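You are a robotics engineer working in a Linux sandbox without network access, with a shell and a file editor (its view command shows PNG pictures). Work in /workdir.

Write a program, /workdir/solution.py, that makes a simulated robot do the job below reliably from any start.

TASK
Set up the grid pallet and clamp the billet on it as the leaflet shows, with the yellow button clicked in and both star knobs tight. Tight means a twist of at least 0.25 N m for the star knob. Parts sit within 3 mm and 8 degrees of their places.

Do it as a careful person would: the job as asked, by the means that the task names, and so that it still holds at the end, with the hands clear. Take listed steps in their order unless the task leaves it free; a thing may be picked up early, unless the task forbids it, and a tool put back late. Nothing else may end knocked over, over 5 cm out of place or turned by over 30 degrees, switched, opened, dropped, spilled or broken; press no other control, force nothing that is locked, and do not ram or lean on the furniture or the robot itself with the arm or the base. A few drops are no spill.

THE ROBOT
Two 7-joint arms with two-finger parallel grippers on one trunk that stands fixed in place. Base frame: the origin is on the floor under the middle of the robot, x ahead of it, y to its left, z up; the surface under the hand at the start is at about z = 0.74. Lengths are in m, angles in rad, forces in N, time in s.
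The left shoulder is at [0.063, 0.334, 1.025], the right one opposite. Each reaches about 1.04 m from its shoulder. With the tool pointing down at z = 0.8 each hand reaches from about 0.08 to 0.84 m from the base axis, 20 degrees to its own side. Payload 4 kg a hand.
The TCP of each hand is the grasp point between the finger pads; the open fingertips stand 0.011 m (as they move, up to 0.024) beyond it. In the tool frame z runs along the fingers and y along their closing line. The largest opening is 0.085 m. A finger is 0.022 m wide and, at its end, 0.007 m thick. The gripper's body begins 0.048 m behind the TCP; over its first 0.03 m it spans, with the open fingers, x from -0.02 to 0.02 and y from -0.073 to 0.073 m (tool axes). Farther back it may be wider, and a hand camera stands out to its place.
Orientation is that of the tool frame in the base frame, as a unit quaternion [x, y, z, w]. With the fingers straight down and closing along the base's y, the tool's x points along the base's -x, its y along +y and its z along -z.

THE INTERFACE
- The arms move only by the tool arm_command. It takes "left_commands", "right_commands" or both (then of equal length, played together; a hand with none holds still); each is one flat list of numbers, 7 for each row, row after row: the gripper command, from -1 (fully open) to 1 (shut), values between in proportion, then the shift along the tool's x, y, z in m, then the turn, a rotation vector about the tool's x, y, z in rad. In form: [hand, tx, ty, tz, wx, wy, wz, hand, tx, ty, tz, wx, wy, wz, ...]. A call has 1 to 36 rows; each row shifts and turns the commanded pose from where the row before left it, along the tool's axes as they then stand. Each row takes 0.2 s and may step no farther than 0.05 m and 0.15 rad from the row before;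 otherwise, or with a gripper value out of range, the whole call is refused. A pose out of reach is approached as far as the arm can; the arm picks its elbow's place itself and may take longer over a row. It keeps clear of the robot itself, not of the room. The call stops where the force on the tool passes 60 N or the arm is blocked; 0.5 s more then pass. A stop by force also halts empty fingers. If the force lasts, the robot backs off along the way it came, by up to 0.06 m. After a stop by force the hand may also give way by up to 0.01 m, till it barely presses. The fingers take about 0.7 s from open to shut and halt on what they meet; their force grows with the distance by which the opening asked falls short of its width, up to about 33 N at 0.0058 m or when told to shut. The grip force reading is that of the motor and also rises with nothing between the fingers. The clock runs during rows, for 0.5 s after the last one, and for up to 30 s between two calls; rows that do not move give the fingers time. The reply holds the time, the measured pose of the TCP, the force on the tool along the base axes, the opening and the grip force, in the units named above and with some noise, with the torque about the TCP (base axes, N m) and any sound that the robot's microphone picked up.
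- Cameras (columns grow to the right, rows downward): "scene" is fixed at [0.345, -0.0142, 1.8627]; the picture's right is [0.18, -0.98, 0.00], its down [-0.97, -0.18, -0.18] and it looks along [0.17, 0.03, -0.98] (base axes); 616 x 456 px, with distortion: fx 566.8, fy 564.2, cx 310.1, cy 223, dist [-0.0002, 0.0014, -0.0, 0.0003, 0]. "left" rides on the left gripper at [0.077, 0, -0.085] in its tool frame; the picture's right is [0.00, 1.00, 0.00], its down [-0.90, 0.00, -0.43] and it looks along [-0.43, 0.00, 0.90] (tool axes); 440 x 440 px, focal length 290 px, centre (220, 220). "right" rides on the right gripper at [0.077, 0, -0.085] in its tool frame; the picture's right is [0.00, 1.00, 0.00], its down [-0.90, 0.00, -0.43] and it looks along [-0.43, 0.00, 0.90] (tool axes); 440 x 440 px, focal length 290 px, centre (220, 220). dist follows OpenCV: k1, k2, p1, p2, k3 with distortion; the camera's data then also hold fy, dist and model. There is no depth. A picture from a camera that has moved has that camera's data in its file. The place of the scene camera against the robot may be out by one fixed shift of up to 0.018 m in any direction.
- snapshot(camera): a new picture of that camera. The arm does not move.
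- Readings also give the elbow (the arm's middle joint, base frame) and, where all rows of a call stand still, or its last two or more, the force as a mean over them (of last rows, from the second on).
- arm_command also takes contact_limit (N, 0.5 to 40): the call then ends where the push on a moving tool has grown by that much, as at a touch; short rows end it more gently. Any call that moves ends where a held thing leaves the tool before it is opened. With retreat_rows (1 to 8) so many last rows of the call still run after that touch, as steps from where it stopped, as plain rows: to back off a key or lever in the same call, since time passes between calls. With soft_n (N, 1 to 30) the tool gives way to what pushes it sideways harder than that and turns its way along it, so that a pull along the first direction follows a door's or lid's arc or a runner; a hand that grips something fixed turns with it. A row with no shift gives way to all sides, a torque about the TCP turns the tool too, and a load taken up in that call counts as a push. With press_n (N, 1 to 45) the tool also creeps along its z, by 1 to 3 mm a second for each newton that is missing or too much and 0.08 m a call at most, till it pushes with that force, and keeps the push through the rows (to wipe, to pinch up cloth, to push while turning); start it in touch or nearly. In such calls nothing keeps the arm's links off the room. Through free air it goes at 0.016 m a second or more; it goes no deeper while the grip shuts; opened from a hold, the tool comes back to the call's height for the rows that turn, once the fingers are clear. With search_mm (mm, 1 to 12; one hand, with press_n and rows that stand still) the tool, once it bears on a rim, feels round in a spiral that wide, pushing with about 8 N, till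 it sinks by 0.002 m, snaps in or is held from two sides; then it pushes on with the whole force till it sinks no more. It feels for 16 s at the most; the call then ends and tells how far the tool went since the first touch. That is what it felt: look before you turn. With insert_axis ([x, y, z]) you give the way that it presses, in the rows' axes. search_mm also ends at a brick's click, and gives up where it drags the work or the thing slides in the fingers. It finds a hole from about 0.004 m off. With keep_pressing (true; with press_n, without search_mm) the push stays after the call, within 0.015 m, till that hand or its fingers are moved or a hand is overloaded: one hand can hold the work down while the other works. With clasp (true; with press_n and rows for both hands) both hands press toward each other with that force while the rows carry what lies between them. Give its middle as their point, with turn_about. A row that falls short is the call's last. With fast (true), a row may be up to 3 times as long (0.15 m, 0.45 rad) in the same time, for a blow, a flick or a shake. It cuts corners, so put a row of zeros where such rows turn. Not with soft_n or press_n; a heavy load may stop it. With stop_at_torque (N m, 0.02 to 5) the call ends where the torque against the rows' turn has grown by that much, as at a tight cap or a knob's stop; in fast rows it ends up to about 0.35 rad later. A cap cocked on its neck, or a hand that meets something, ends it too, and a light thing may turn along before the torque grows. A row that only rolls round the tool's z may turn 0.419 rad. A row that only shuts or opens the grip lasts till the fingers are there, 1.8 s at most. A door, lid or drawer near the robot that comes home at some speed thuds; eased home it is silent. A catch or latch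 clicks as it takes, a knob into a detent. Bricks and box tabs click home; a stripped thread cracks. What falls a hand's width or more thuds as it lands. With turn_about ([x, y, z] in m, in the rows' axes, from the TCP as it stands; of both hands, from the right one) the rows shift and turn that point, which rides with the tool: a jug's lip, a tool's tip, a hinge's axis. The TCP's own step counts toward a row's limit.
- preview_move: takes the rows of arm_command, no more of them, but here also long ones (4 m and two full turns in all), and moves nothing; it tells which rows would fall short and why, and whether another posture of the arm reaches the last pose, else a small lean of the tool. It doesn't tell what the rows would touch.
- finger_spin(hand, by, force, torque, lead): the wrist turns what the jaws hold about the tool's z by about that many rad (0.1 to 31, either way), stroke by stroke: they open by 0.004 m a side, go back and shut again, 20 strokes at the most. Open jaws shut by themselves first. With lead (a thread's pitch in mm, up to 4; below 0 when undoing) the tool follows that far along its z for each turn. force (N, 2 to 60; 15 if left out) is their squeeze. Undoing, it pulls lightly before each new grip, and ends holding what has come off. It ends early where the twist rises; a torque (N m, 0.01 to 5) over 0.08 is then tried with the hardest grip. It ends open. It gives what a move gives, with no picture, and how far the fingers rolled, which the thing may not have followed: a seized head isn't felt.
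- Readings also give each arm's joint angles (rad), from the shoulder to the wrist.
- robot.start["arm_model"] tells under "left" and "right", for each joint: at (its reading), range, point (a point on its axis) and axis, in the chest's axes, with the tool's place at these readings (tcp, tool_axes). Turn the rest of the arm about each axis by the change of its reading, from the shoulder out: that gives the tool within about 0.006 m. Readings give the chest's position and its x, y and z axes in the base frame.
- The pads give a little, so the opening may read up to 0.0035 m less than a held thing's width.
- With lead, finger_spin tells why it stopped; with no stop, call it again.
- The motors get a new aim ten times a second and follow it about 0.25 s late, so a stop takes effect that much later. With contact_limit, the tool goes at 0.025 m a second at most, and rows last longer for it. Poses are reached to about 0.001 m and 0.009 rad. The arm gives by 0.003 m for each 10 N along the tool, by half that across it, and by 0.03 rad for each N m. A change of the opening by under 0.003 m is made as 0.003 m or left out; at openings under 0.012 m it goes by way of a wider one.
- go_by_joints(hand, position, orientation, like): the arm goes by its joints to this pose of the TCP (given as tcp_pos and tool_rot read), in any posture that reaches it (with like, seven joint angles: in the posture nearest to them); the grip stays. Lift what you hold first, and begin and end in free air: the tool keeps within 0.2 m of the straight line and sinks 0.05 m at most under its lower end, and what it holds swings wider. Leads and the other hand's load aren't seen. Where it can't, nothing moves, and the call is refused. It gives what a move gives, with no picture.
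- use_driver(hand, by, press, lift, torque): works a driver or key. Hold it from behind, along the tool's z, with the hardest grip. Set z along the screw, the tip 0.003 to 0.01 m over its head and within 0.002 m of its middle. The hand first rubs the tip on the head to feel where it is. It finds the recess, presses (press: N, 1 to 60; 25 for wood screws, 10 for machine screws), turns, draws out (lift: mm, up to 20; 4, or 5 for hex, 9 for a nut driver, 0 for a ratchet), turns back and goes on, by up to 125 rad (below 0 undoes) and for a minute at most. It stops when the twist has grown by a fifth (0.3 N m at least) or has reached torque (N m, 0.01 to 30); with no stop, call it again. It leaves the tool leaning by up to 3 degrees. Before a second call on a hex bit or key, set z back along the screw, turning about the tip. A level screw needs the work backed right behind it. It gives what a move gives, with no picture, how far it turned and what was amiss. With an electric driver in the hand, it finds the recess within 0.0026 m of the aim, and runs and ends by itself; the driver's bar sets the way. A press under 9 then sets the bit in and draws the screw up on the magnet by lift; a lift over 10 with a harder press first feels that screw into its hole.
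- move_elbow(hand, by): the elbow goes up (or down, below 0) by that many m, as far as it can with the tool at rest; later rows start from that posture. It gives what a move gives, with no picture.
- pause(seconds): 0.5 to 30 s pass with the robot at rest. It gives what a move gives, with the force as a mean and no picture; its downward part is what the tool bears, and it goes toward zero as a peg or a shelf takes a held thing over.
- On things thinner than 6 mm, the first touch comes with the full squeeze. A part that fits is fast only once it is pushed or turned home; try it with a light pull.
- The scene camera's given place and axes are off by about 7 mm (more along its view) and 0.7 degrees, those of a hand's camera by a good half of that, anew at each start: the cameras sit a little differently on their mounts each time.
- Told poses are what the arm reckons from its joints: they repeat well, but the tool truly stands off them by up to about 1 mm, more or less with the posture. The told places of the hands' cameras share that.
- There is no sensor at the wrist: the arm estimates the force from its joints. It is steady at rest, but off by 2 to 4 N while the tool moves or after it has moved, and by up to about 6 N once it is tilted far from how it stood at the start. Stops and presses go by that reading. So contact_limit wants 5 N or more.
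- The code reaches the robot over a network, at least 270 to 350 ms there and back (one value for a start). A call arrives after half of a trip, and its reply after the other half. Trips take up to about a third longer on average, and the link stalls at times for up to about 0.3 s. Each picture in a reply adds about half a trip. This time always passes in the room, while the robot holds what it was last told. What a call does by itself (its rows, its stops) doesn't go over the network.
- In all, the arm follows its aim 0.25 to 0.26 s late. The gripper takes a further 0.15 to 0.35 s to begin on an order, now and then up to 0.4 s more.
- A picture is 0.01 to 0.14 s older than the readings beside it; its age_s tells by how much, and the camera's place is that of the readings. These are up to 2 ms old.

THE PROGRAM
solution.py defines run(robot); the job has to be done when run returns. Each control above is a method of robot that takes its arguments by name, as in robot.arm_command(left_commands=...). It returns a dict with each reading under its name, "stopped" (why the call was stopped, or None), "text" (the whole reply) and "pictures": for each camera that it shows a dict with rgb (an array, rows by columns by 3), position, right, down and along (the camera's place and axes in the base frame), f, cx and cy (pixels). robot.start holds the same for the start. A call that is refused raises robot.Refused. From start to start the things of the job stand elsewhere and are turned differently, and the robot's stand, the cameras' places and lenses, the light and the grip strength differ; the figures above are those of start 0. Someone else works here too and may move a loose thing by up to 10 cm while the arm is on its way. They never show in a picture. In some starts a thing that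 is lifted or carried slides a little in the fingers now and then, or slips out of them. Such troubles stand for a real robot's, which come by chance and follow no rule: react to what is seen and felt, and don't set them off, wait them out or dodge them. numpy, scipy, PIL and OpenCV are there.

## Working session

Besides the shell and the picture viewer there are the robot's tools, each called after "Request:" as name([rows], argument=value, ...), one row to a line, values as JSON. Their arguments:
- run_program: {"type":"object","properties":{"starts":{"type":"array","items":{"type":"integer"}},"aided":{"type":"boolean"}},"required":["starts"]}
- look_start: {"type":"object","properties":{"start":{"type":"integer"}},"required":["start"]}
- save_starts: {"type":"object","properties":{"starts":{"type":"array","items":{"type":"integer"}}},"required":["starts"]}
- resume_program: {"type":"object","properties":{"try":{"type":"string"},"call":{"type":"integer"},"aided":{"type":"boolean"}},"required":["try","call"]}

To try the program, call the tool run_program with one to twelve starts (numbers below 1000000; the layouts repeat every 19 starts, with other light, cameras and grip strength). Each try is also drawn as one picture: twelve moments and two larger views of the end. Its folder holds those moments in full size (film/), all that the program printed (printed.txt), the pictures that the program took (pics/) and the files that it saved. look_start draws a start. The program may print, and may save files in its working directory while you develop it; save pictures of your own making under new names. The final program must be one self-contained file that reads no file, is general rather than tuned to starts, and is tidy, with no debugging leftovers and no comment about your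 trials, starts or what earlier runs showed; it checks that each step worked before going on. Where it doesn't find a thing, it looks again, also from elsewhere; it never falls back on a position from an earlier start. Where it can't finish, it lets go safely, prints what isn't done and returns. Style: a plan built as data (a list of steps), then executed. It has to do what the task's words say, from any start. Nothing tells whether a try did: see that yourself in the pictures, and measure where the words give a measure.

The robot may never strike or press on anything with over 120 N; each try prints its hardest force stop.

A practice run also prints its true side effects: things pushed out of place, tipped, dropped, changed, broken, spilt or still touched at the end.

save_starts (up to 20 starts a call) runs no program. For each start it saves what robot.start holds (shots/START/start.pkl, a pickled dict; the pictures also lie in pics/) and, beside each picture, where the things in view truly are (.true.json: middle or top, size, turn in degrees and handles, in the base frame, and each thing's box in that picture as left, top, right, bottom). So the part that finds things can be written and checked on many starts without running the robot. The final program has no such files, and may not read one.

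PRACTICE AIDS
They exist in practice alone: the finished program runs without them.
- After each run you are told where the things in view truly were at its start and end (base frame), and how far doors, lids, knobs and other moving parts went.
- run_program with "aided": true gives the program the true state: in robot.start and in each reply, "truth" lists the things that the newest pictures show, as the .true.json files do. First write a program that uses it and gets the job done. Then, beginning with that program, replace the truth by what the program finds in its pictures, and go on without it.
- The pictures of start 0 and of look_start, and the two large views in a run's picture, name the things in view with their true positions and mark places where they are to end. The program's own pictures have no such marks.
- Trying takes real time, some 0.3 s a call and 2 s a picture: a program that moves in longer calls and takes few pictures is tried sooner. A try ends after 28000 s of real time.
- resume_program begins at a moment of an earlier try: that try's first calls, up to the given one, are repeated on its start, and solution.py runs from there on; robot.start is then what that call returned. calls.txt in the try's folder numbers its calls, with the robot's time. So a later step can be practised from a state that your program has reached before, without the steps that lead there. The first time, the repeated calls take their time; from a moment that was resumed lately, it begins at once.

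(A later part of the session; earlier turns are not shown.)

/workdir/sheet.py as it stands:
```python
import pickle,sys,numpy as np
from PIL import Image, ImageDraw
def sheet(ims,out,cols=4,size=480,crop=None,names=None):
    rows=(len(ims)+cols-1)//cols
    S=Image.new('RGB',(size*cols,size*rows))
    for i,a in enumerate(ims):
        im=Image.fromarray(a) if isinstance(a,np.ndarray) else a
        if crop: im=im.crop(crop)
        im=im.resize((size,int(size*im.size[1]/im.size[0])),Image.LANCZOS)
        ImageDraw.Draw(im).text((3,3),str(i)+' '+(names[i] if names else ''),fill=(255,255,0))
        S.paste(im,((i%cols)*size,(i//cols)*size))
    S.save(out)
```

Request:
run_program(starts=[31014,31414,31814,32214,32614,33014,33414,33818,34203,34618,35014,35410])

```text
start 31014: the program ran to its end; ended at 1556 s after 546 calls; force stops 0; side effects: none; picture: runs/036_start31014/film.png
truly, at the start (base frame, m): grid pallet middle [0.482, -0.086, 0.788], turned -96.0 degrees; rest pad middle [0.549, 0.334, 0.751], turned 69.0 degrees; rest pad middle [0.358, 0.232, 0.751], turned 13.0 degrees; rest pad middle [0.436, 0.269, 0.751], turned -59.0 degrees; rest pad middle [0.544, 0.067, 0.751], turned 14.0 degrees; stop pin middle [0.627, -0.199, 0.76], turned -150.0 degrees; stop pin middle [0.533, -0.482, 0.76], turned 145.0 degrees; stop pin middle [0.609, -0.455, 0.76], turned -50.0 degrees; heel post middle [0.585, 0.126, 0.764], turned -19.0 degrees; heel post middle [0.595, 0.262, 0.764], turned 144.0 degrees; aluminium billet middle [0.302, -0.046, 0.752], turned 38.0 degrees; side jaw middle [0.378, -0.469, 0.755], turned -63.0 degrees; strap clamp middle [0.428, 0.189, 0.747], turned -97.0 degrees; thick washer middle [0.466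, 0.355, 0.744], turned -94.0 degrees; strap clamp middle [0.331, 0.184, 0.747], turned 5.0 degrees; thick washer middle [0.693, 0.126, 0.744], turned -158.0 degrees
truly, at the end (base frame, m): grid pallet middle [0.482, -0.086, 0.788], turned -96.0 degrees; stop pin middle [0.51, -0.119, 0.775], turned 168.0 degrees; stop pin middle [0.517, -0.06, 0.775], turned 85.0 degrees; stop pin middle [0.461, -0.022, 0.775], turned 146.0 degrees; heel post middle [0.474, -0.175, 0.777], turned -112.0 degrees; heel post middle [0.493, 0.003, 0.777], turned -180.0 degrees; aluminium billet middle [0.477, -0.084, 0.789], turned 83.0 degrees; side jaw middle [0.43, -0.08, 0.773], turned -96.0 degrees; strap clamp middle [0.492, -0.022, 0.808], turned 83.0 degrees; strap clamp middle [0.476, -0.15, 0.808], turned -97.0 degrees; star knob middle [0.49, -0.026, 0.835], turned 108.0 degrees; star knob middle [0.477, -0.145, 0.835], turned 112.0 degrees; data button middle [0.533, -0.182, 0.767], turned 61.0 degrees; jaw holder middle [0.33, -0.38, 0.751], turned -90.0 degrees; pin holder middle [0.52, -0.35, 0.751], turned -90.0 degrees
mount the rest pad on E2: the rest pad lies otherwise than it seemed

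start 31414: the program ran to its end; ended at 1533 s after 552 calls; force stops 0; side effects: none; picture: runs/036_start31414/film.png
truly, at the start (base frame, m): grid pallet middle [0.584, -0.011, 0.788], turned -92.0 degrees; rest pad middle [0.712, 0.306, 0.751], turned 136.0 degrees; rest pad middle [0.715, 0.405, 0.751], turned 55.0 degrees; rest pad middle [0.403, 0.412, 0.751], turned 77.0 degrees; rest pad middle [0.489, 0.266, 0.751], turned -96.0 degrees; stop pin middle [0.584, -0.378, 0.76], turned 175.0 degrees; stop pin middle [0.707, -0.085, 0.76], turned -106.0 degrees; stop pin middle [0.659, -0.153, 0.76], turned -2.0 degrees; heel post middle [0.444, 0.44, 0.764], turned -171.0 degrees; heel post middle [0.528, 0.281, 0.764], turned -52.0 degrees; aluminium billet middle [0.435, 0.18, 0.752], turned 116.0 degrees; side jaw middle [0.406, -0.033, 0.755], turned -87.0 degrees; strap clamp middle [0.74, 0.128, 0.747], turned 128.0 degrees; thick washer middle [0.612, 0.402, 0.744], turned 137.0 degrees; strap clamp middle [0.544, 0.475, 0.747], turned 123.0 degrees; thick washer middle [0.408, 0.291, 0.744], turned 43.0 degrees
truly, at the end (base frame, m): grid pallet middle [0.584, -0.011, 0.788], turned -92.0 degrees; stop pin middle [0.557, 0.052, 0.775], turned 147.0 degrees; stop pin middle [0.615, -0.042, 0.775], turned -86.0 degrees; stop pin middle [0.617, 0.018, 0.775], turned 51.0 degrees; aluminium billet middle [0.579, -0.008, 0.789], turned 88.0 degrees; side jaw middle [0.532, -0.009, 0.773], turned -92.0 degrees; strap clamp middle [0.584, -0.076, 0.808], turned -92.0 degrees; thick washer middle [0.588, 0.049, 0.819], turned 93.0 degrees; strap clamp middle [0.587, 0.053, 0.808], turned 88.0 degrees; thick washer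 middle [0.583, -0.07, 0.819], turned 120.0 degrees; star knob middle [0.583, -0.071, 0.835], turned 1.0 degrees; star knob middle [0.587, 0.049, 0.835], turned -118.0 degrees; data button middle [0.642, -0.103, 0.767], turned -54.0 degrees; control desk middle [0.46, -0.82, 0.779], turned -96.0 degrees; jaw holder middle [0.43, -0.28, 0.751], turned -90.0 degrees; pin holder middle [0.62, 0.29, 0.751], turned -90.0 degrees
mount the rest pad on E3: the rest pad isn't where it was
mount the rest pad on E2: the rest pad lies otherwise than it seemed

start 31814: the program ran to its end; ended at 1686 s after 628 calls; force stops 0; side effects: none; picture: runs/036_start31814/film.png
truly, at the start (base frame, m): grid pallet middle [0.576, 0.021, 0.788], turned -93.0 degrees; rest pad middle [0.338, 0.091, 0.751], turned -17.0 degrees; rest pad middle [0.352, 0.329, 0.751], turned -130.0 degrees; rest pad middle [0.692, 0.339, 0.751], turned 28.0 degrees; rest pad middle [0.534, 0.436, 0.751], turned -168.0 degrees; stop pin middle [0.339, -0.2, 0.76], turned 151.0 degrees; stop pin middle [0.39, -0.206, 0.76], turned 174.0 degrees; stop pin middle [0.42, -0.355, 0.76], turned 58.0 degrees; heel post middle [0.654, 0.422, 0.764], turned 48.0 degrees; heel post middle [0.524, 0.212, 0.764], turned 63.0 degrees; aluminium billet middle [0.406, 0.214, 0.752], turned 12.0 degrees; side jaw middle [0.411, -0.073, 0.755], turned -13.0 degrees; strap clamp middle [0.481, 0.327, 0.747], turned -46.0 degrees; thick washer middle [0.398, 0.143, 0.744], turned -160.0 degrees; strap clamp middle [0.46, 0.466, 0.747], turned 22.0 degrees; thick washer middle [0.838, 0.263, 0.744], turned 105.0 degrees
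truly, at the end (base frame, m): grid pallet middle [0.576, 0.021, 0.788], turned -93.0 degrees; stop pin middle [0.607, -0.01, 0.775], turned -101.0 degrees; stop pin middle [0.551, 0.083, 0.775], turned -20.0 degrees; stop pin middle [0.608, 0.05, 0.775], turned -75.0 degrees; heel post middle [0.574, -0.068, 0.778], turned -45.0 degrees; heel post middle [0.582, 0.111, 0.777], turned -138.0 degrees; aluminium billet middle [0.57, 0.022, 0.789], turned 87.0 degrees; side jaw middle [0.524, 0.023, 0.773], turned -92.0 degrees; strap clamp middle [0.575, -0.043, 0.808], turned -93.0 degrees; thick washer middle [0.581, 0.081, 0.819], turned -24.0 degrees; strap clamp middle [0.581, 0.086, 0.808], turned 87.0 degrees; star knob middle [0.575, -0.039, 0.835], turned -84.0 degrees; star knob middle [0.58, 0.081, 0.835], turned 0.0 degrees; data button middle [0.634, -0.071, 0.767], turned 121.0 degrees; control desk middle [0.46, -0.82, 0.779], turned -96.0 degrees; jaw holder middle [0.43, -0.28, 0.751], turned -90.0 degrees

start 32214: the program ran to its end; ended at 1453 s after 529 calls; force stops 0; side effects: none; picture: runs/036_start32214/film.png
truly, at the start (base frame, m): grid pallet middle [0.624, -0.157, 0.788], turned -94.0 degrees; rest pad middle [0.394, -0.057, 0.751], turned 174.0 degrees; rest pad middle [0.387, 0.113, 0.751], turned 158.0 degrees; rest pad middle [0.621, 0.214, 0.751], turned 41.0 degrees; rest pad middle [0.75, -0.222, 0.751], turned 111.0 degrees; stop pin middle [0.404, -0.301, 0.76], turned -112.0 degrees; stop pin middle [0.535, -0.482, 0.76], turned -23.0 degrees; stop pin middle [0.533, -0.526, 0.76], turned -95.0 degrees; heel post middle [0.439, 0.074, 0.764], turned -126.0 degrees; heel post middle [0.393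, -0.02, 0.764], turned -13.0 degrees; aluminium billet middle [0.477, -0.182, 0.752], turned -85.0 degrees; side jaw middle [0.605, -0.301, 0.755], turned 2.0 degrees; strap clamp middle [0.423, 0.189, 0.747], turned -92.0 degrees; thick washer middle [0.533, -0.001, 0.744], turned 66.0 degrees; strap clamp middle [0.487, 0.072, 0.747], turned 90.0 degrees; thick washer middle [0.665, 0.23, 0.744], turned 17.0 degrees
truly, at the end (base frame, m): grid pallet middle [0.624, -0.157, 0.788], turned -94.0 degrees; stop pin middle [0.653, -0.19, 0.775], turned 172.0 degrees; stop pin middle [0.599, -0.095, 0.775], turned -36.0 degrees; stop pin middle [0.657, -0.129, 0.775], turned -101.0 degrees; heel post middle [0.619, -0.247, 0.777], turned 117.0 degrees; heel post middle [0.631, -0.068, 0.778], turned 32.0 degrees; aluminium billet middle [0.618, -0.157, 0.789], turned -94.0 degrees; side jaw middle [0.572, -0.154, 0.773], turned -94.0 degrees; strap clamp middle [0.62, -0.222, 0.808], turned -94.0 degrees; thick washer middle [0.628, -0.098, 0.819], turned 153.0 degrees; strap clamp middle [0.629, -0.094, 0.808], turned 86.0 degrees; thick washer middle [0.622, -0.218, 0.819], turned -66.0 degrees; star knob middle [0.621, -0.217, 0.835], turned 49.0 degrees; star knob middle [0.629, -0.098, 0.835], turned 98.0 degrees; data button middle [0.679, -0.251, 0.767], turned -165.0 degrees; jaw holder middle [0.48, -0.48, 0.751], turned -90.0 degrees
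mount the washer on B3: the washer slipped out of the fingers

start 32614: the program ran to its end; ended at 1554 s after 552 calls; force stops 0; side effects: none; picture: runs/036_start32614/film.png
truly, at the start (base frame, m): grid pallet middle [0.507, -0.07, 0.788], turned -94.0 degrees; rest pad middle [0.31, 0.157, 0.751], turned 117.0 degrees; rest pad middle [0.362, 0.108, 0.751], turned 88.0 degrees; rest pad middle [0.388, 0.321, 0.751], turned -99.0 degrees; rest pad middle [0.414, 0.245, 0.751], turned 161.0 degrees; stop pin middle [0.658, -0.287, 0.76], turned -45.0 degrees; stop pin middle [0.435, -0.327, 0.76], turned -105.0 degrees; stop pin middle [0.619, -0.442, 0.76], turned -170.0 degrees; heel post middle [0.571, 0.348, 0.764], turned -36.0 degrees; heel post middle [0.654, 0.258, 0.764], turned -101.0 degrees; aluminium billet middle [0.336, -0.014, 0.752], turned 141.0 degrees; side jaw middle [0.388, -0.251, 0.755], turned -177.0 degrees; strap clamp middle [0.607, 0.079, 0.747], turned -177.0 degrees; thick washer middle [0.463, 0.085, 0.744], turned 12.0 degrees; strap clamp middle [0.424, 0.188, 0.747], turned 154.0 degrees; thick washer middle [0.457, 0.366, 0.744], turned -83.0 degrees
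truly, at the end (base frame, m): grid pallet middle [0.507, -0.07, 0.788], turned -94.0 degrees; stop pin middle [0.482, -0.009, 0.775], turned -131.0 degrees; stop pin middle [0.536, -0.103, 0.775], turned -117.0 degrees; stop pin middle [0.54, -0.043, 0.775], turned 157.0 degrees; heel post middle [0.514, 0.019, 0.777], turned 30.0 degrees; aluminium billet middle [0.501, -0.07, 0.789], turned 86.0 degrees; side jaw middle [0.455, -0.067, 0.773], turned -94.0 degrees; strap clamp middle [0.504, -0.134, 0.808], turned -94.0 degrees; thick washer middle [0.513, -0.01, 0.819], turned 148.0 degrees; strap clamp middle [0.513, -0.008, 0.808], turned 86.0 degrees; thick washer middle [0.504, -0.13, 0.819], turned 2.0 degrees; star knob middle [0.504, -0.13, 0.835], turned 121.0 degrees; star knob middle [0.512, -0.011, 0.835], turned -179.0 degrees; data button middle [0.561, -0.164, 0.767], turned -51.0 degrees; jaw holder middle [0.38, -0.33, 0.751], turned -90.0 degrees; pin holder middle [0.57, -0.3, 0.751], turned -90.0 degrees
mount the rest pad on E3: the grip on the rest pad failed
mount the rest pad on E2: the rest pad lies otherwise than it seemed

start 33014: the program ran to its end; ended at 1723 s after 626 calls; force stops 0; side effects: none; picture: runs/036_start33014/film.png
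truly, at the start (base frame, m): grid pallet middle [0.528, 0.02, 0.788], turned -90.0 degrees; rest pad middle [0.672, 0.122, 0.751], turned 116.0 degrees; rest pad middle [0.488, 0.198, 0.751], turned 117.0 degrees; rest pad middle [0.354, 0.46, 0.751], turned -52.0 degrees; rest pad middle [0.695, 0.353, 0.748], turned 106.0 degrees; stop pin middle [0.64, 0.076, 0.76], turned -116.0 degrees; stop pin middle [0.486, -0.152, 0.76], turned 70.0 degrees; stop pin middle [0.427, -0.203, 0.76], turned 159.0 degrees; heel post middle [0.467, 0.441, 0.764], turned 59.0 degrees; heel post middle [0.424, 0.235, 0.749], turned 164.0 degrees; aluminium billet middle [0.353, 0.088, 0.752], turned -22.0 degrees; side jaw middle [0.322, -0.062, 0.755], turned -88.0 degrees; strap clamp middle [0.431, 0.29, 0.747], turned 135.0 degrees; thick washer middle [0.499, 0.372, 0.744], turned 64.0 degrees; strap clamp middle [0.39, 0.199, 0.747], turned -25.0 degrees; thick washer middle [0.465, 0.21, 0.744], turned 163.0 degrees
truly, at the end (base frame, m): grid pallet middle [0.528, 0.02, 0.788], turned -90.0 degrees; stop pin middle [0.56, -0.01, 0.775], turned -96.0 degrees; stop pin middle [0.5, 0.08, 0.775], turned 123.0 degrees; stop pin middle [0.56, 0.05, 0.775], turned -136.0 degrees; heel post middle [0.53, 0.11, 0.778], turned -90.0 degrees; heel post middle [0.53, -0.071, 0.778], turned -121.0 degrees; aluminium billet middle [0.523, 0.02, 0.789], turned -90.0 degrees; side jaw middle [0.476, 0.02, 0.773], turned -90.0 degrees; strap clamp middle [0.53, -0.043, 0.808], turned -91.0 degrees; thick washer middle [0.53, 0.079, 0.819], turned -99.0 degrees; strap clamp middle [0.529, 0.083, 0.808], turned 90.0 degrees; thick washer middle [0.53, -0.04, 0.819], turned -166.0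 degrees; star knob middle [0.53, 0.08, 0.835], turned -80.0 degrees; star knob middle [0.53, -0.04, 0.835], turned 38.0 degrees; data button middle [0.59, -0.07, 0.767], turned -36.0 degrees; control desk middle [0.41, -0.82, 0.779], turned -96.0 degrees
mount the rest pad on C3: the rest pad isn't where it was
mount the heel post on A3: the heel post slipped out of the fingers
mount the heel post on G3: the heel post slipped out of the fingers
mount the heel post on G3: the heel post slipped out of the fingers
mount the strap clamp on B3: the strap clamp slipped out of the fingers

start 33414: the program ran to its end; ended at 1458 s after 499 calls; force stops 0; side effects: none; picture: runs/036_start33414/film.png
truly, at the start (base frame, m): grid pallet middle [0.601, -0.121, 0.788], turned -89.0 degrees; rest pad middle [0.739, -0.118, 0.751], turned 124.0 degrees; rest pad middle [0.562, 0.226, 0.751], turned 83.0 degrees; rest pad middle [0.633, 0.281, 0.751], turned 139.0 degrees; rest pad middle [0.445, 0.17, 0.751], turned 125.0 degrees; stop pin middle [0.535, -0.522, 0.76], turned -55.0 degrees; stop pin middle [0.67, -0.531, 0.76], turned 104.0 degrees; stop pin middle [0.55, -0.391, 0.76], turned -75.0 degrees; heel post middle [0.482, -0.043, 0.764], turned -38.0 degrees; heel post middle [0.778, 0.055, 0.764], turned -33.0 degrees; aluminium billet middle [0.441, -0.185, 0.752], turned -142.0 degrees; side jaw middle [0.424, -0.433, 0.755], turned -86.0 degrees; strap clamp middle [0.446, 0.031, 0.747], turned -123.0 degrees; thick washer middle [0.724, 0.006, 0.744], turned 64.0 degrees; strap clamp middle [0.522, 0.061, 0.747], turned 77.0 degrees; thick washer middle [0.419, -0.069, 0.744], turned 145.0 degrees
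truly, at the end (base frame, m): grid pallet middle [0.601, -0.122, 0.788], turned -89.0 degrees; stop pin middle [0.632, -0.091, 0.775], turned -24.0 degrees; stop pin middle [0.633, -0.151, 0.775], turned -144.0 degrees; stop pin middle [0.572, -0.061, 0.775], turned -56.0 degrees; heel post middle [0.601, -0.032, 0.777], turned 93.0 degrees; heel post middle [0.603, -0.212, 0.777], turned -4.0 degrees; aluminium billet middle [0.595, -0.12, 0.789], turned -89.0 degrees; side jaw middle [0.548, -0.123, 0.773], turned -89.0 degrees; strap clamp middle [0.602, -0.057, 0.808], turned 91.0 degrees; thick washer middle [0.601, -0.062, 0.819], turned -26.0 degrees; strap clamp middle [0.604, -0.185, 0.808], turned -90.0 degrees; thick washer middle [0.602, -0.182, 0.819], turned 116.0 degrees; star knob middle [0.602, -0.062, 0.835], turned -1.0 degrees; star knob middle [0.603, -0.182, 0.835], turned -2.0 degrees; data button middle [0.663, -0.211, 0.767], turned -99.0 degrees; jaw holder middle [0.481, -0.43, 0.751], turned -89.0 degrees

start 33818: the program ran to its end; ended at 1470 s after 510 calls; force stops 0; side effects: none; picture: runs/036_start33818/film.png
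truly, at the start (base frame, m): grid pallet middle [0.671, -0.089, 0.788], turned 74.0 degrees; rest pad middle [0.763, 0.31, 0.751], turned 172.0 degrees; rest pad middle [0.761, 0.069, 0.751], turned 73.0 degrees; rest pad middle [0.395, 0.08, 0.751], turned -87.0 degrees; rest pad middle [0.517, 0.197, 0.751], turned 53.0 degrees; stop pin middle [0.747, -0.38, 0.76], turned 45.0 degrees; stop pin middle [0.584, -0.439, 0.76], turned -169.0 degrees; stop pin middle [0.734, -0.262, 0.76], turned 61.0 degrees; heel post middle [0.558, 0.335, 0.764], turned -76.0 degrees; heel post middle [0.755, 0.223, 0.764], turned 26.0 degrees; aluminium billet middle [0.496, -0.136, 0.752], turned 71.0 degrees; side jaw middle [0.477, -0.344, 0.755], turned 129.0 degrees; strap clamp middle [0.475, 0.071, 0.747], turned -37.0 degrees; thick washer middle [0.629, 0.353, 0.744], turned -82.0 degrees; strap clamp middle [0.494, 0.301, 0.747], turned 106.0 degrees; thick washer middle [0.813, 0.143, 0.744], turned 168.0 degrees
truly, at the end (base frame, m): grid pallet middle [0.671, -0.089, 0.788], turned 74.0 degrees; stop pin middle [0.649, -0.052, 0.775], turned 27.0 degrees; stop pin middle [0.681, -0.156, 0.775], turned -163.0 degrees; stop pin middle [0.632, -0.109, 0.775], turned 30.0 degrees; heel post middle [0.644, -0.176, 0.777], turned -56.0 degrees; heel post middle [0.695, -0.002, 0.777], turned -47.0 degrees; aluminium billet middle [0.676, -0.092, 0.789], turned 73.0 degrees; side jaw middle [0.72, -0.104, 0.773], turned 74.0 degrees; strap clamp middle [0.652, -0.151, 0.808], turned -106.0 degrees; thick washer middle [0.653, -0.146, 0.819], turned 161.0 degrees; strap clamp middle [0.688, -0.029, 0.808], turned 73.0 degrees; thick washer middle [0.687, -0.032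, 0.819], turned 170.0 degrees; star knob middle [0.686, -0.032, 0.835], turned 110.0 degrees; star knob middle [0.652, -0.147, 0.835], turned -13.0 degrees; data button middle [0.637, 0.014, 0.767], turned 73.0 degrees; jaw holder middle [0.566, -0.314, 0.751], turned -99.0 degrees
mount the rest pad on E3: the rest pad slipped out of the fingers
mount the rest pad on E3: the rest pad isn't where it was

start 34203: the program ran to its end; ended at 1578 s after 550 calls; force stops 0; side effects: none; picture: runs/036_start34203/film.png
truly, at the start (base frame, m): grid pallet middle [0.5, -0.064, 0.788], turned 151.0 degrees; rest pad middle [0.76, 0.148, 0.754], turned 64.0 degrees; rest pad middle [0.336, 0.371, 0.751], turned 63.0 degrees; rest pad middle [0.251, 0.306, 0.751], turned 55.0 degrees; rest pad middle [0.346, 0.324, 0.751], turned -164.0 degrees; stop pin middle [0.626, -0.403, 0.76], turned -38.0 degrees; stop pin middle [0.511, -0.234, 0.76], turned 75.0 degrees; stop pin middle [0.355, -0.292, 0.76], turned 19.0 degrees; heel post middle [0.357, 0.221, 0.764], turned -94.0 degrees; heel post middle [0.381, 0.137, 0.764], turned -112.0 degrees; aluminium billet middle [0.29, -0.035, 0.752], turned 116.0 degrees; side jaw middle [0.362, -0.527, 0.755], turned -164.0 degrees; strap clamp middle [0.754, 0.212, 0.747], turned -5.0 degrees; thick washer middle [0.605, 0.172, 0.744], turned -73.0 degrees; strap clamp middle [0.595, 0.338, 0.747], turned 65.0 degrees; thick washer middle [0.378, 0.382, 0.744], turned 172.0 degrees
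truly, at the end (base frame, m): grid pallet middle [0.5, -0.064, 0.788], turned 151.0 degrees; rest pad middle [0.488, -0.025, 0.765], turned -90.0 degrees; stop pin middle [0.51, -0.106, 0.775], turned 22.0 degrees; stop pin middle [0.567, -0.068, 0.775], turned -153.0 degrees; stop pin middle [0.459, -0.077, 0.775], turned -155.0 degrees; heel post middle [0.421, -0.022, 0.777], turned 15.0 degrees; heel post middle [0.578, -0.109, 0.777], turned 156.0 degrees; aluminium billet middle [0.504, -0.06, 0.789], turned 151.0 degrees; side jaw middle [0.525, -0.018, 0.773], turned 151.0 degrees; strap clamp middle [0.444, -0.035, 0.808], turned 150.0 degrees; thick washer middle [0.552, -0.095, 0.819], turned 150.0 degrees; strap clamp middle [0.556, -0.097, 0.808], turned -28.0 degrees; thick washer middle [0.448, -0.035, 0.819], turned -128.0 degrees; star knob middle [0.447, -0.036, 0.835], turned -128.0 degrees; star knob middle [0.552, -0.094, 0.835], turned 59.0 degrees; data button middle [0.392, -0.074, 0.767], turned -91.0 degrees
mount the heel post on G3: the heel post slipped out of the fingers

start 34618: the program ran to its end; ended at 1434 s after 516 calls; force stops 0; side effects: none; picture: runs/036_start34618/film.png
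truly, at the start (base frame, m): grid pallet middle [0.57, 0.009, 0.788], turned -105.0 degrees; rest pad middle [0.444, 0.309, 0.751], turned -152.0 degrees; rest pad middle [0.385, 0.203, 0.751], turned 70.0 degrees; rest pad middle [0.391, 0.249, 0.751], turned -21.0 degrees; rest pad middle [0.393, 0.394, 0.751], turned 76.0 degrees; stop pin middle [0.581, -0.217, 0.76], turned 178.0 degrees; stop pin middle [0.719, -0.412, 0.76], turned 161.0 degrees; heel post middle [0.463, 0.148, 0.749], turned 9.0 degrees; heel post middle [0.46, 0.418, 0.764], turned -143.0 degrees; aluminium billet middle [0.403, -0.045, 0.752], turned -93.0 degrees; side jaw middle [0.363, -0.151, 0.755], turned 7.0 degrees; strap clamp middle [0.661, 0.434, 0.747], turned 143.0 degrees; thick washer middle [0.381, 0.06, 0.744], turned 60.0 degrees; strap clamp middle [0.567, 0.435, 0.747], turned -175.0 degrees; thick washer middle [0.46, 0.182, 0.744], turned 54.0 degrees; star knob middle [0.802, -0.283, 0.751], turned 90.0 degrees
truly, at the end (base frame, m): grid pallet middle [0.57, 0.009, 0.788], turned -105.0 degrees; stop pin middle [0.593, -0.028, 0.775], turned 90.0 degrees; stop pin middle [0.558, 0.075, 0.775], turned -12.0 degrees; stop pin middle [0.608, 0.03, 0.775], turned -123.0 degrees; heel post middle [0.549, -0.079, 0.777], turned -177.0 degrees; heel post middle [0.594, 0.096, 0.777], turned -28.0 degrees; aluminium billet middle [0.564, 0.01, 0.789], turned -105.0 degrees; side jaw middle [0.519, 0.023, 0.773], turned -105.0 degrees; strap clamp middle [0.588, 0.07, 0.808], turned 75.0 degrees; strap clamp middle [0.556, -0.053, 0.808], turned -105.0 degrees; thick washer middle [0.586, 0.067, 0.819], turned 149.0 degrees; star knob middle [0.586, 0.067, 0.835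], turned -27.0 degrees; star knob middle [0.556, -0.049, 0.835], turned 169.0 degrees; data button middle [0.606, -0.094, 0.767], turned 23.0 degrees; jaw holder middle [0.43, -0.33, 0.751], turned -90.0 degrees; pin holder middle [0.62, -0.3, 0.751], turned -90.0 degrees
mount the rest pad on C3: the rest pad slipped out of the fingers
mount the button on G5: the button lies otherwise than it seemed

start 35014: the program ran to its end; ended at 1489 s after 515 calls; force stops 0; side effects: none; picture: runs/036_start35014/film.png
truly, at the start (base frame, m): grid pallet middle [0.545, -0.135, 0.788], turned -92.0 degrees; rest pad middle [0.414, 0.078, 0.751], turned -98.0 degrees; rest pad middle [0.63, 0.013, 0.751], turned 54.0 degrees; rest pad middle [0.671, 0.137, 0.751], turned -128.0 degrees; rest pad middle [0.502, 0.113, 0.751], turned -13.0 degrees; stop pin middle [0.398, -0.33, 0.76], turned -84.0 degrees; stop pin middle [0.538, -0.498, 0.76], turned 112.0 degrees; stop pin middle [0.69, -0.417, 0.76], turned 77.0 degrees; heel post middle [0.387, 0.243, 0.764], turned -43.0 degrees; heel post middle [0.426, 0.203, 0.764], turned 139.0 degrees; aluminium billet middle [0.386, -0.037, 0.752], turned -68.0 degrees; side jaw middle [0.299, -0.548, 0.755], turned 171.0 degrees; strap clamp middle [0.452, 0.107, 0.747], turned -71.0 degrees; thick washer middle [0.347, 0.191, 0.744], turned 63.0 degrees; strap clamp middle [0.34, 0.078, 0.747], turned 9.0 degrees; thick washer middle [0.393, 0.132, 0.744], turned 3.0 degrees
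truly, at the end (base frame, m): grid pallet middle [0.545, -0.135, 0.788], turned -92.0 degrees; stop pin middle [0.576, -0.166, 0.775], turned 39.0 degrees; stop pin middle [0.578, -0.106, 0.775], turned 167.0 degrees; stop pin middle [0.518, -0.074, 0.775], turned 83.0 degrees; heel post middle [0.543, -0.225, 0.777], turned 177.0 degrees; heel post middle [0.549, -0.045, 0.777], turned -176.0 degrees; aluminium billet middle [0.54, -0.135, 0.789], turned -92.0 degrees; side jaw middle [0.492, -0.134, 0.773], turned -92.0 degrees; strap clamp middle [0.543, -0.199, 0.808], turned -92.0 degrees; thick washer middle [0.543, -0.195, 0.819], turned 140.0 degrees; strap clamp middle [0.548, -0.071, 0.808], turned 87.0 degrees; thick washer middle [0.548, -0.075, 0.819], turned 82.0 degrees; star knob middle [0.544, -0.195, 0.835], turned -128.0 degrees; star knob middle [0.548, -0.076, 0.835], turned -121.0 degrees; data button middle [0.603, -0.227, 0.767], turned -112.0 degrees; jaw holder middle [0.351, -0.452, 0.751], turned -81.0 degrees

start 35410: the program ran to its end; ended at 1427 s after 512 calls; force stops 0; side effects: none; picture: runs/036_start35410/film.png
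truly, at the start (base frame, m): grid pallet middle [0.561, -0.052, 0.788], turned -95.0 degrees; rest pad middle [0.684, 0.072, 0.751], turned -32.0 degrees; rest pad middle [0.558, 0.272, 0.751], turned -178.0 degrees; rest pad middle [0.361, 0.04, 0.751], turned -135.0 degrees; rest pad middle [0.566, 0.107, 0.751], turned 38.0 degrees; stop pin middle [0.587, -0.23, 0.76], turned 162.0 degrees; stop pin middle [0.708, -0.458, 0.76], turned 178.0 degrees; stop pin middle [0.722, -0.3, 0.76], turned -77.0 degrees; heel post middle [0.675, 0.183, 0.764], turned 94.0 degrees; heel post middle [0.559, 0.231, 0.764], turned 167.0 degrees; aluminium billet middle [0.404, -0.238, 0.752], turned -152.0 degrees; side jaw middle [0.475, -0.438, 0.755], turned -111.0 degrees; strap clamp middle [0.384, 0.173, 0.747], turned 62.0 degrees; thick washer middle [0.711, 0.114, 0.744], turned 79.0 degrees; strap clamp middle [0.5, 0.283, 0.747], turned 96.0 degrees; thick washer middle [0.621, 0.299, 0.744], turned 113.0 degrees
truly, at the end (base frame, m): grid pallet middle [0.561, -0.052, 0.788], turned -95.0 degrees; rest pad middle [0.53, -0.08, 0.765], turned -107.0 degrees; stop pin middle [0.596, -0.025, 0.775], turned 170.0 degrees; stop pin middle [0.538, 0.01, 0.775], turned -97.0 degrees; stop pin middle [0.59, -0.085, 0.775], turned -24.0 degrees; heel post middle [0.555, -0.143, 0.777], turned 18.0 degrees; aluminium billet middle [0.556, -0.052, 0.789], turned 85.0 degrees; side jaw middle [0.51, -0.048, 0.773], turned -95.0 degrees; strap clamp middle [0.558, -0.117, 0.808], turned -96.0 degrees; thick washer middle [0.557, -0.112, 0.819], turned -17.0 degrees; strap clamp middle [0.569, 0.011, 0.808], turned 85.0 degrees; thick washer middle [0.568, 0.008, 0.819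], turned -2.0 degrees; star knob middle [0.558, -0.112, 0.835], turned -126.0 degrees; star knob middle [0.568, 0.007, 0.835], turned 118.0 degrees; data button middle [0.615, -0.147, 0.767], turned -92.0 degrees; jaw holder middle [0.41, -0.365, 0.751], turned -77.0 degrees
```

```bash
cd /workdir && cmp solution.py final_v2.py && echo same && wc -l solution.py && grep -nE "truth|open\(|pickle|imwrite|imread|np\.load|np\.save" solution.py; ls -d */036_* 036_* 2>/dev/null; cat ps.py | head -30
```

```text
same
1993 solution.py
runs/036_start31014
runs/036_start31414
runs/036_start31814
runs/036_start32214
runs/036_start32614
runs/036_start33014
runs/036_start33414
runs/036_start33818
runs/036_start34203
runs/036_start34618
runs/036_start35014
runs/036_start35410
"""ps.py run from to [cols] [size]"""
import sys,glob,os
from sheet import *
fs=[f for f in sorted(glob.glob('runs/%s/pics/*.png'%sys.argv[1]),key=lambda f:int(os.path.basename(f).split('_')[0])) if not os.path.basename(f).startswith('000')]
fs=fs[int(sys.argv[2]):int(sys.argv[3]) or None]
sheet([Image.open(f).convert('RGB') for f in fs],os.environ.get('O','v/a.png'),int(sys.argv[4]),int(sys.argv[5]),names=[os.path.basename(f) for f in fs])
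```

```bash
cd /workdir && ls runs/036_start33014 runs/036_start33014/film; for d in runs/036_*; do echo "== $d"; cat $d/printed.txt | cut -c1-160 | tail -12; done
```

```text
runs/036_start33014:
calls.txt
film
film.png
pics
printed.txt
solution.py

runs/036_start33014/film:
00_0s.png
01_38s.png
02_90s.png
03_182s.png
04_255s.png
05_381s.png
06_531s.png
07_731s.png
08_955s.png
09_1174s.png
10_1461s.png
11_1723s.png
== runs/036_start31014
mount the rest pad on E2: the rest pad lies otherwise than it seemed
== runs/036_start31414
mount the rest pad on E3: the rest pad isn't where it was
mount the rest pad on E2: the rest pad lies otherwise than it seemed
== runs/036_start31814
== runs/036_start32214
mount the washer on B3: the washer slipped out of the fingers
== runs/036_start32614
mount the rest pad on E3: the grip on the rest pad failed
mount the rest pad on E2: the rest pad lies otherwise than it seemed
== runs/036_start33014
mount the rest pad on C3: the rest pad isn't where it was
mount the heel post on A3: the heel post slipped out of the fingers
mount the heel post on G3: the heel post slipped out of the fingers
mount the heel post on G3: the heel post slipped out of the fingers
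mount the strap clamp on B3: the strap clamp slipped out of the fingers
== runs/036_start33414
== runs/036_start33818
mount the rest pad on E3: the rest pad slipped out of the fingers
mount the rest pad on E3: the rest pad isn't where it was
== runs/036_start34203
mount the heel post on G3: the heel post slipped out of the fingers
== runs/036_start34618
mount the rest pad on C3: the rest pad slipped out of the fingers
mount the button on G5: the button lies otherwise than it seemed
== runs/036_start35014
== runs/036_start35410
```

View /workdir/runs/036_start33014/film.png

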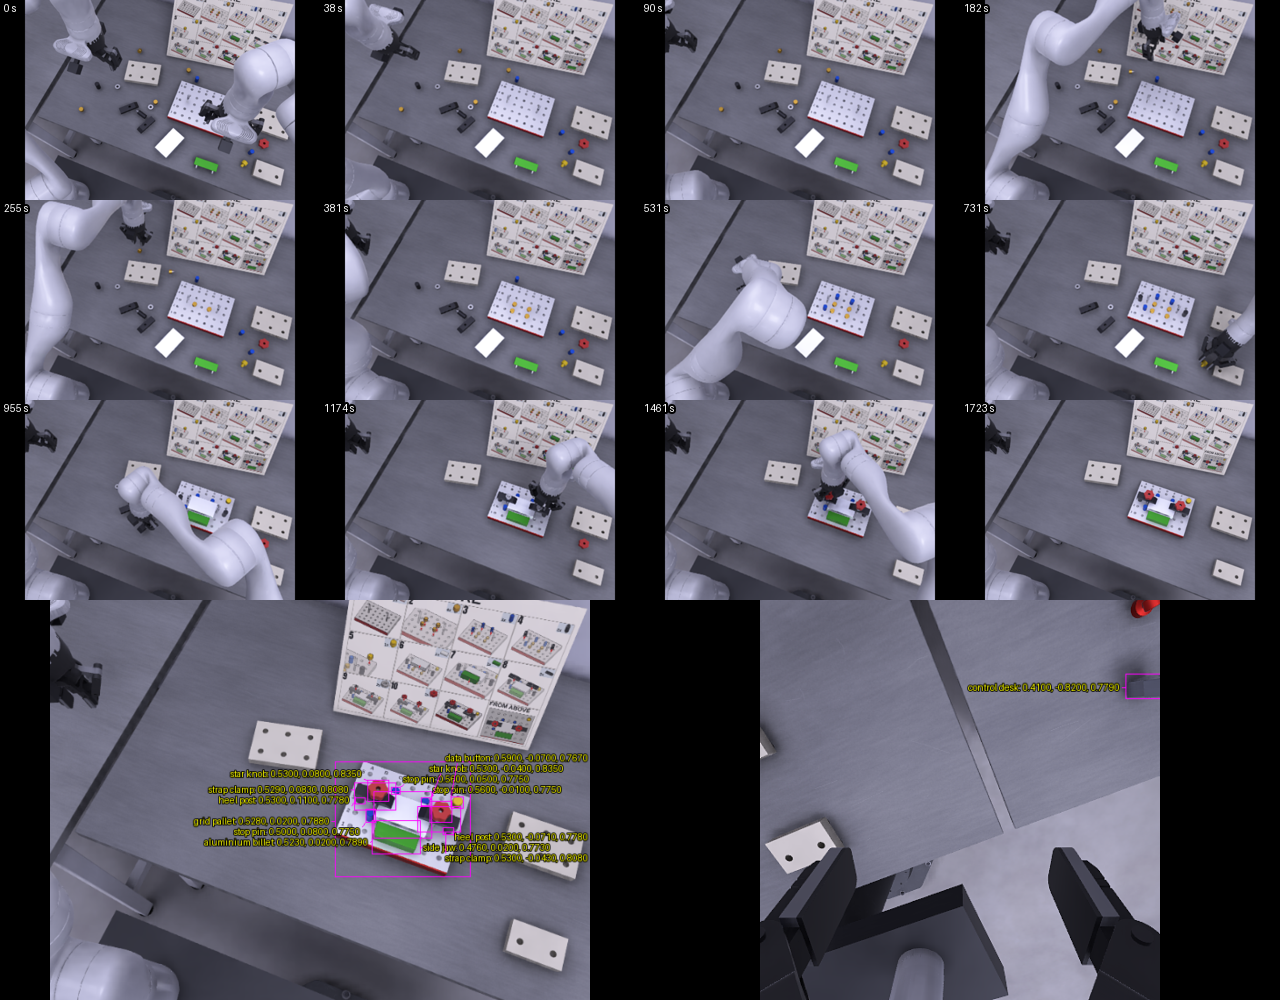

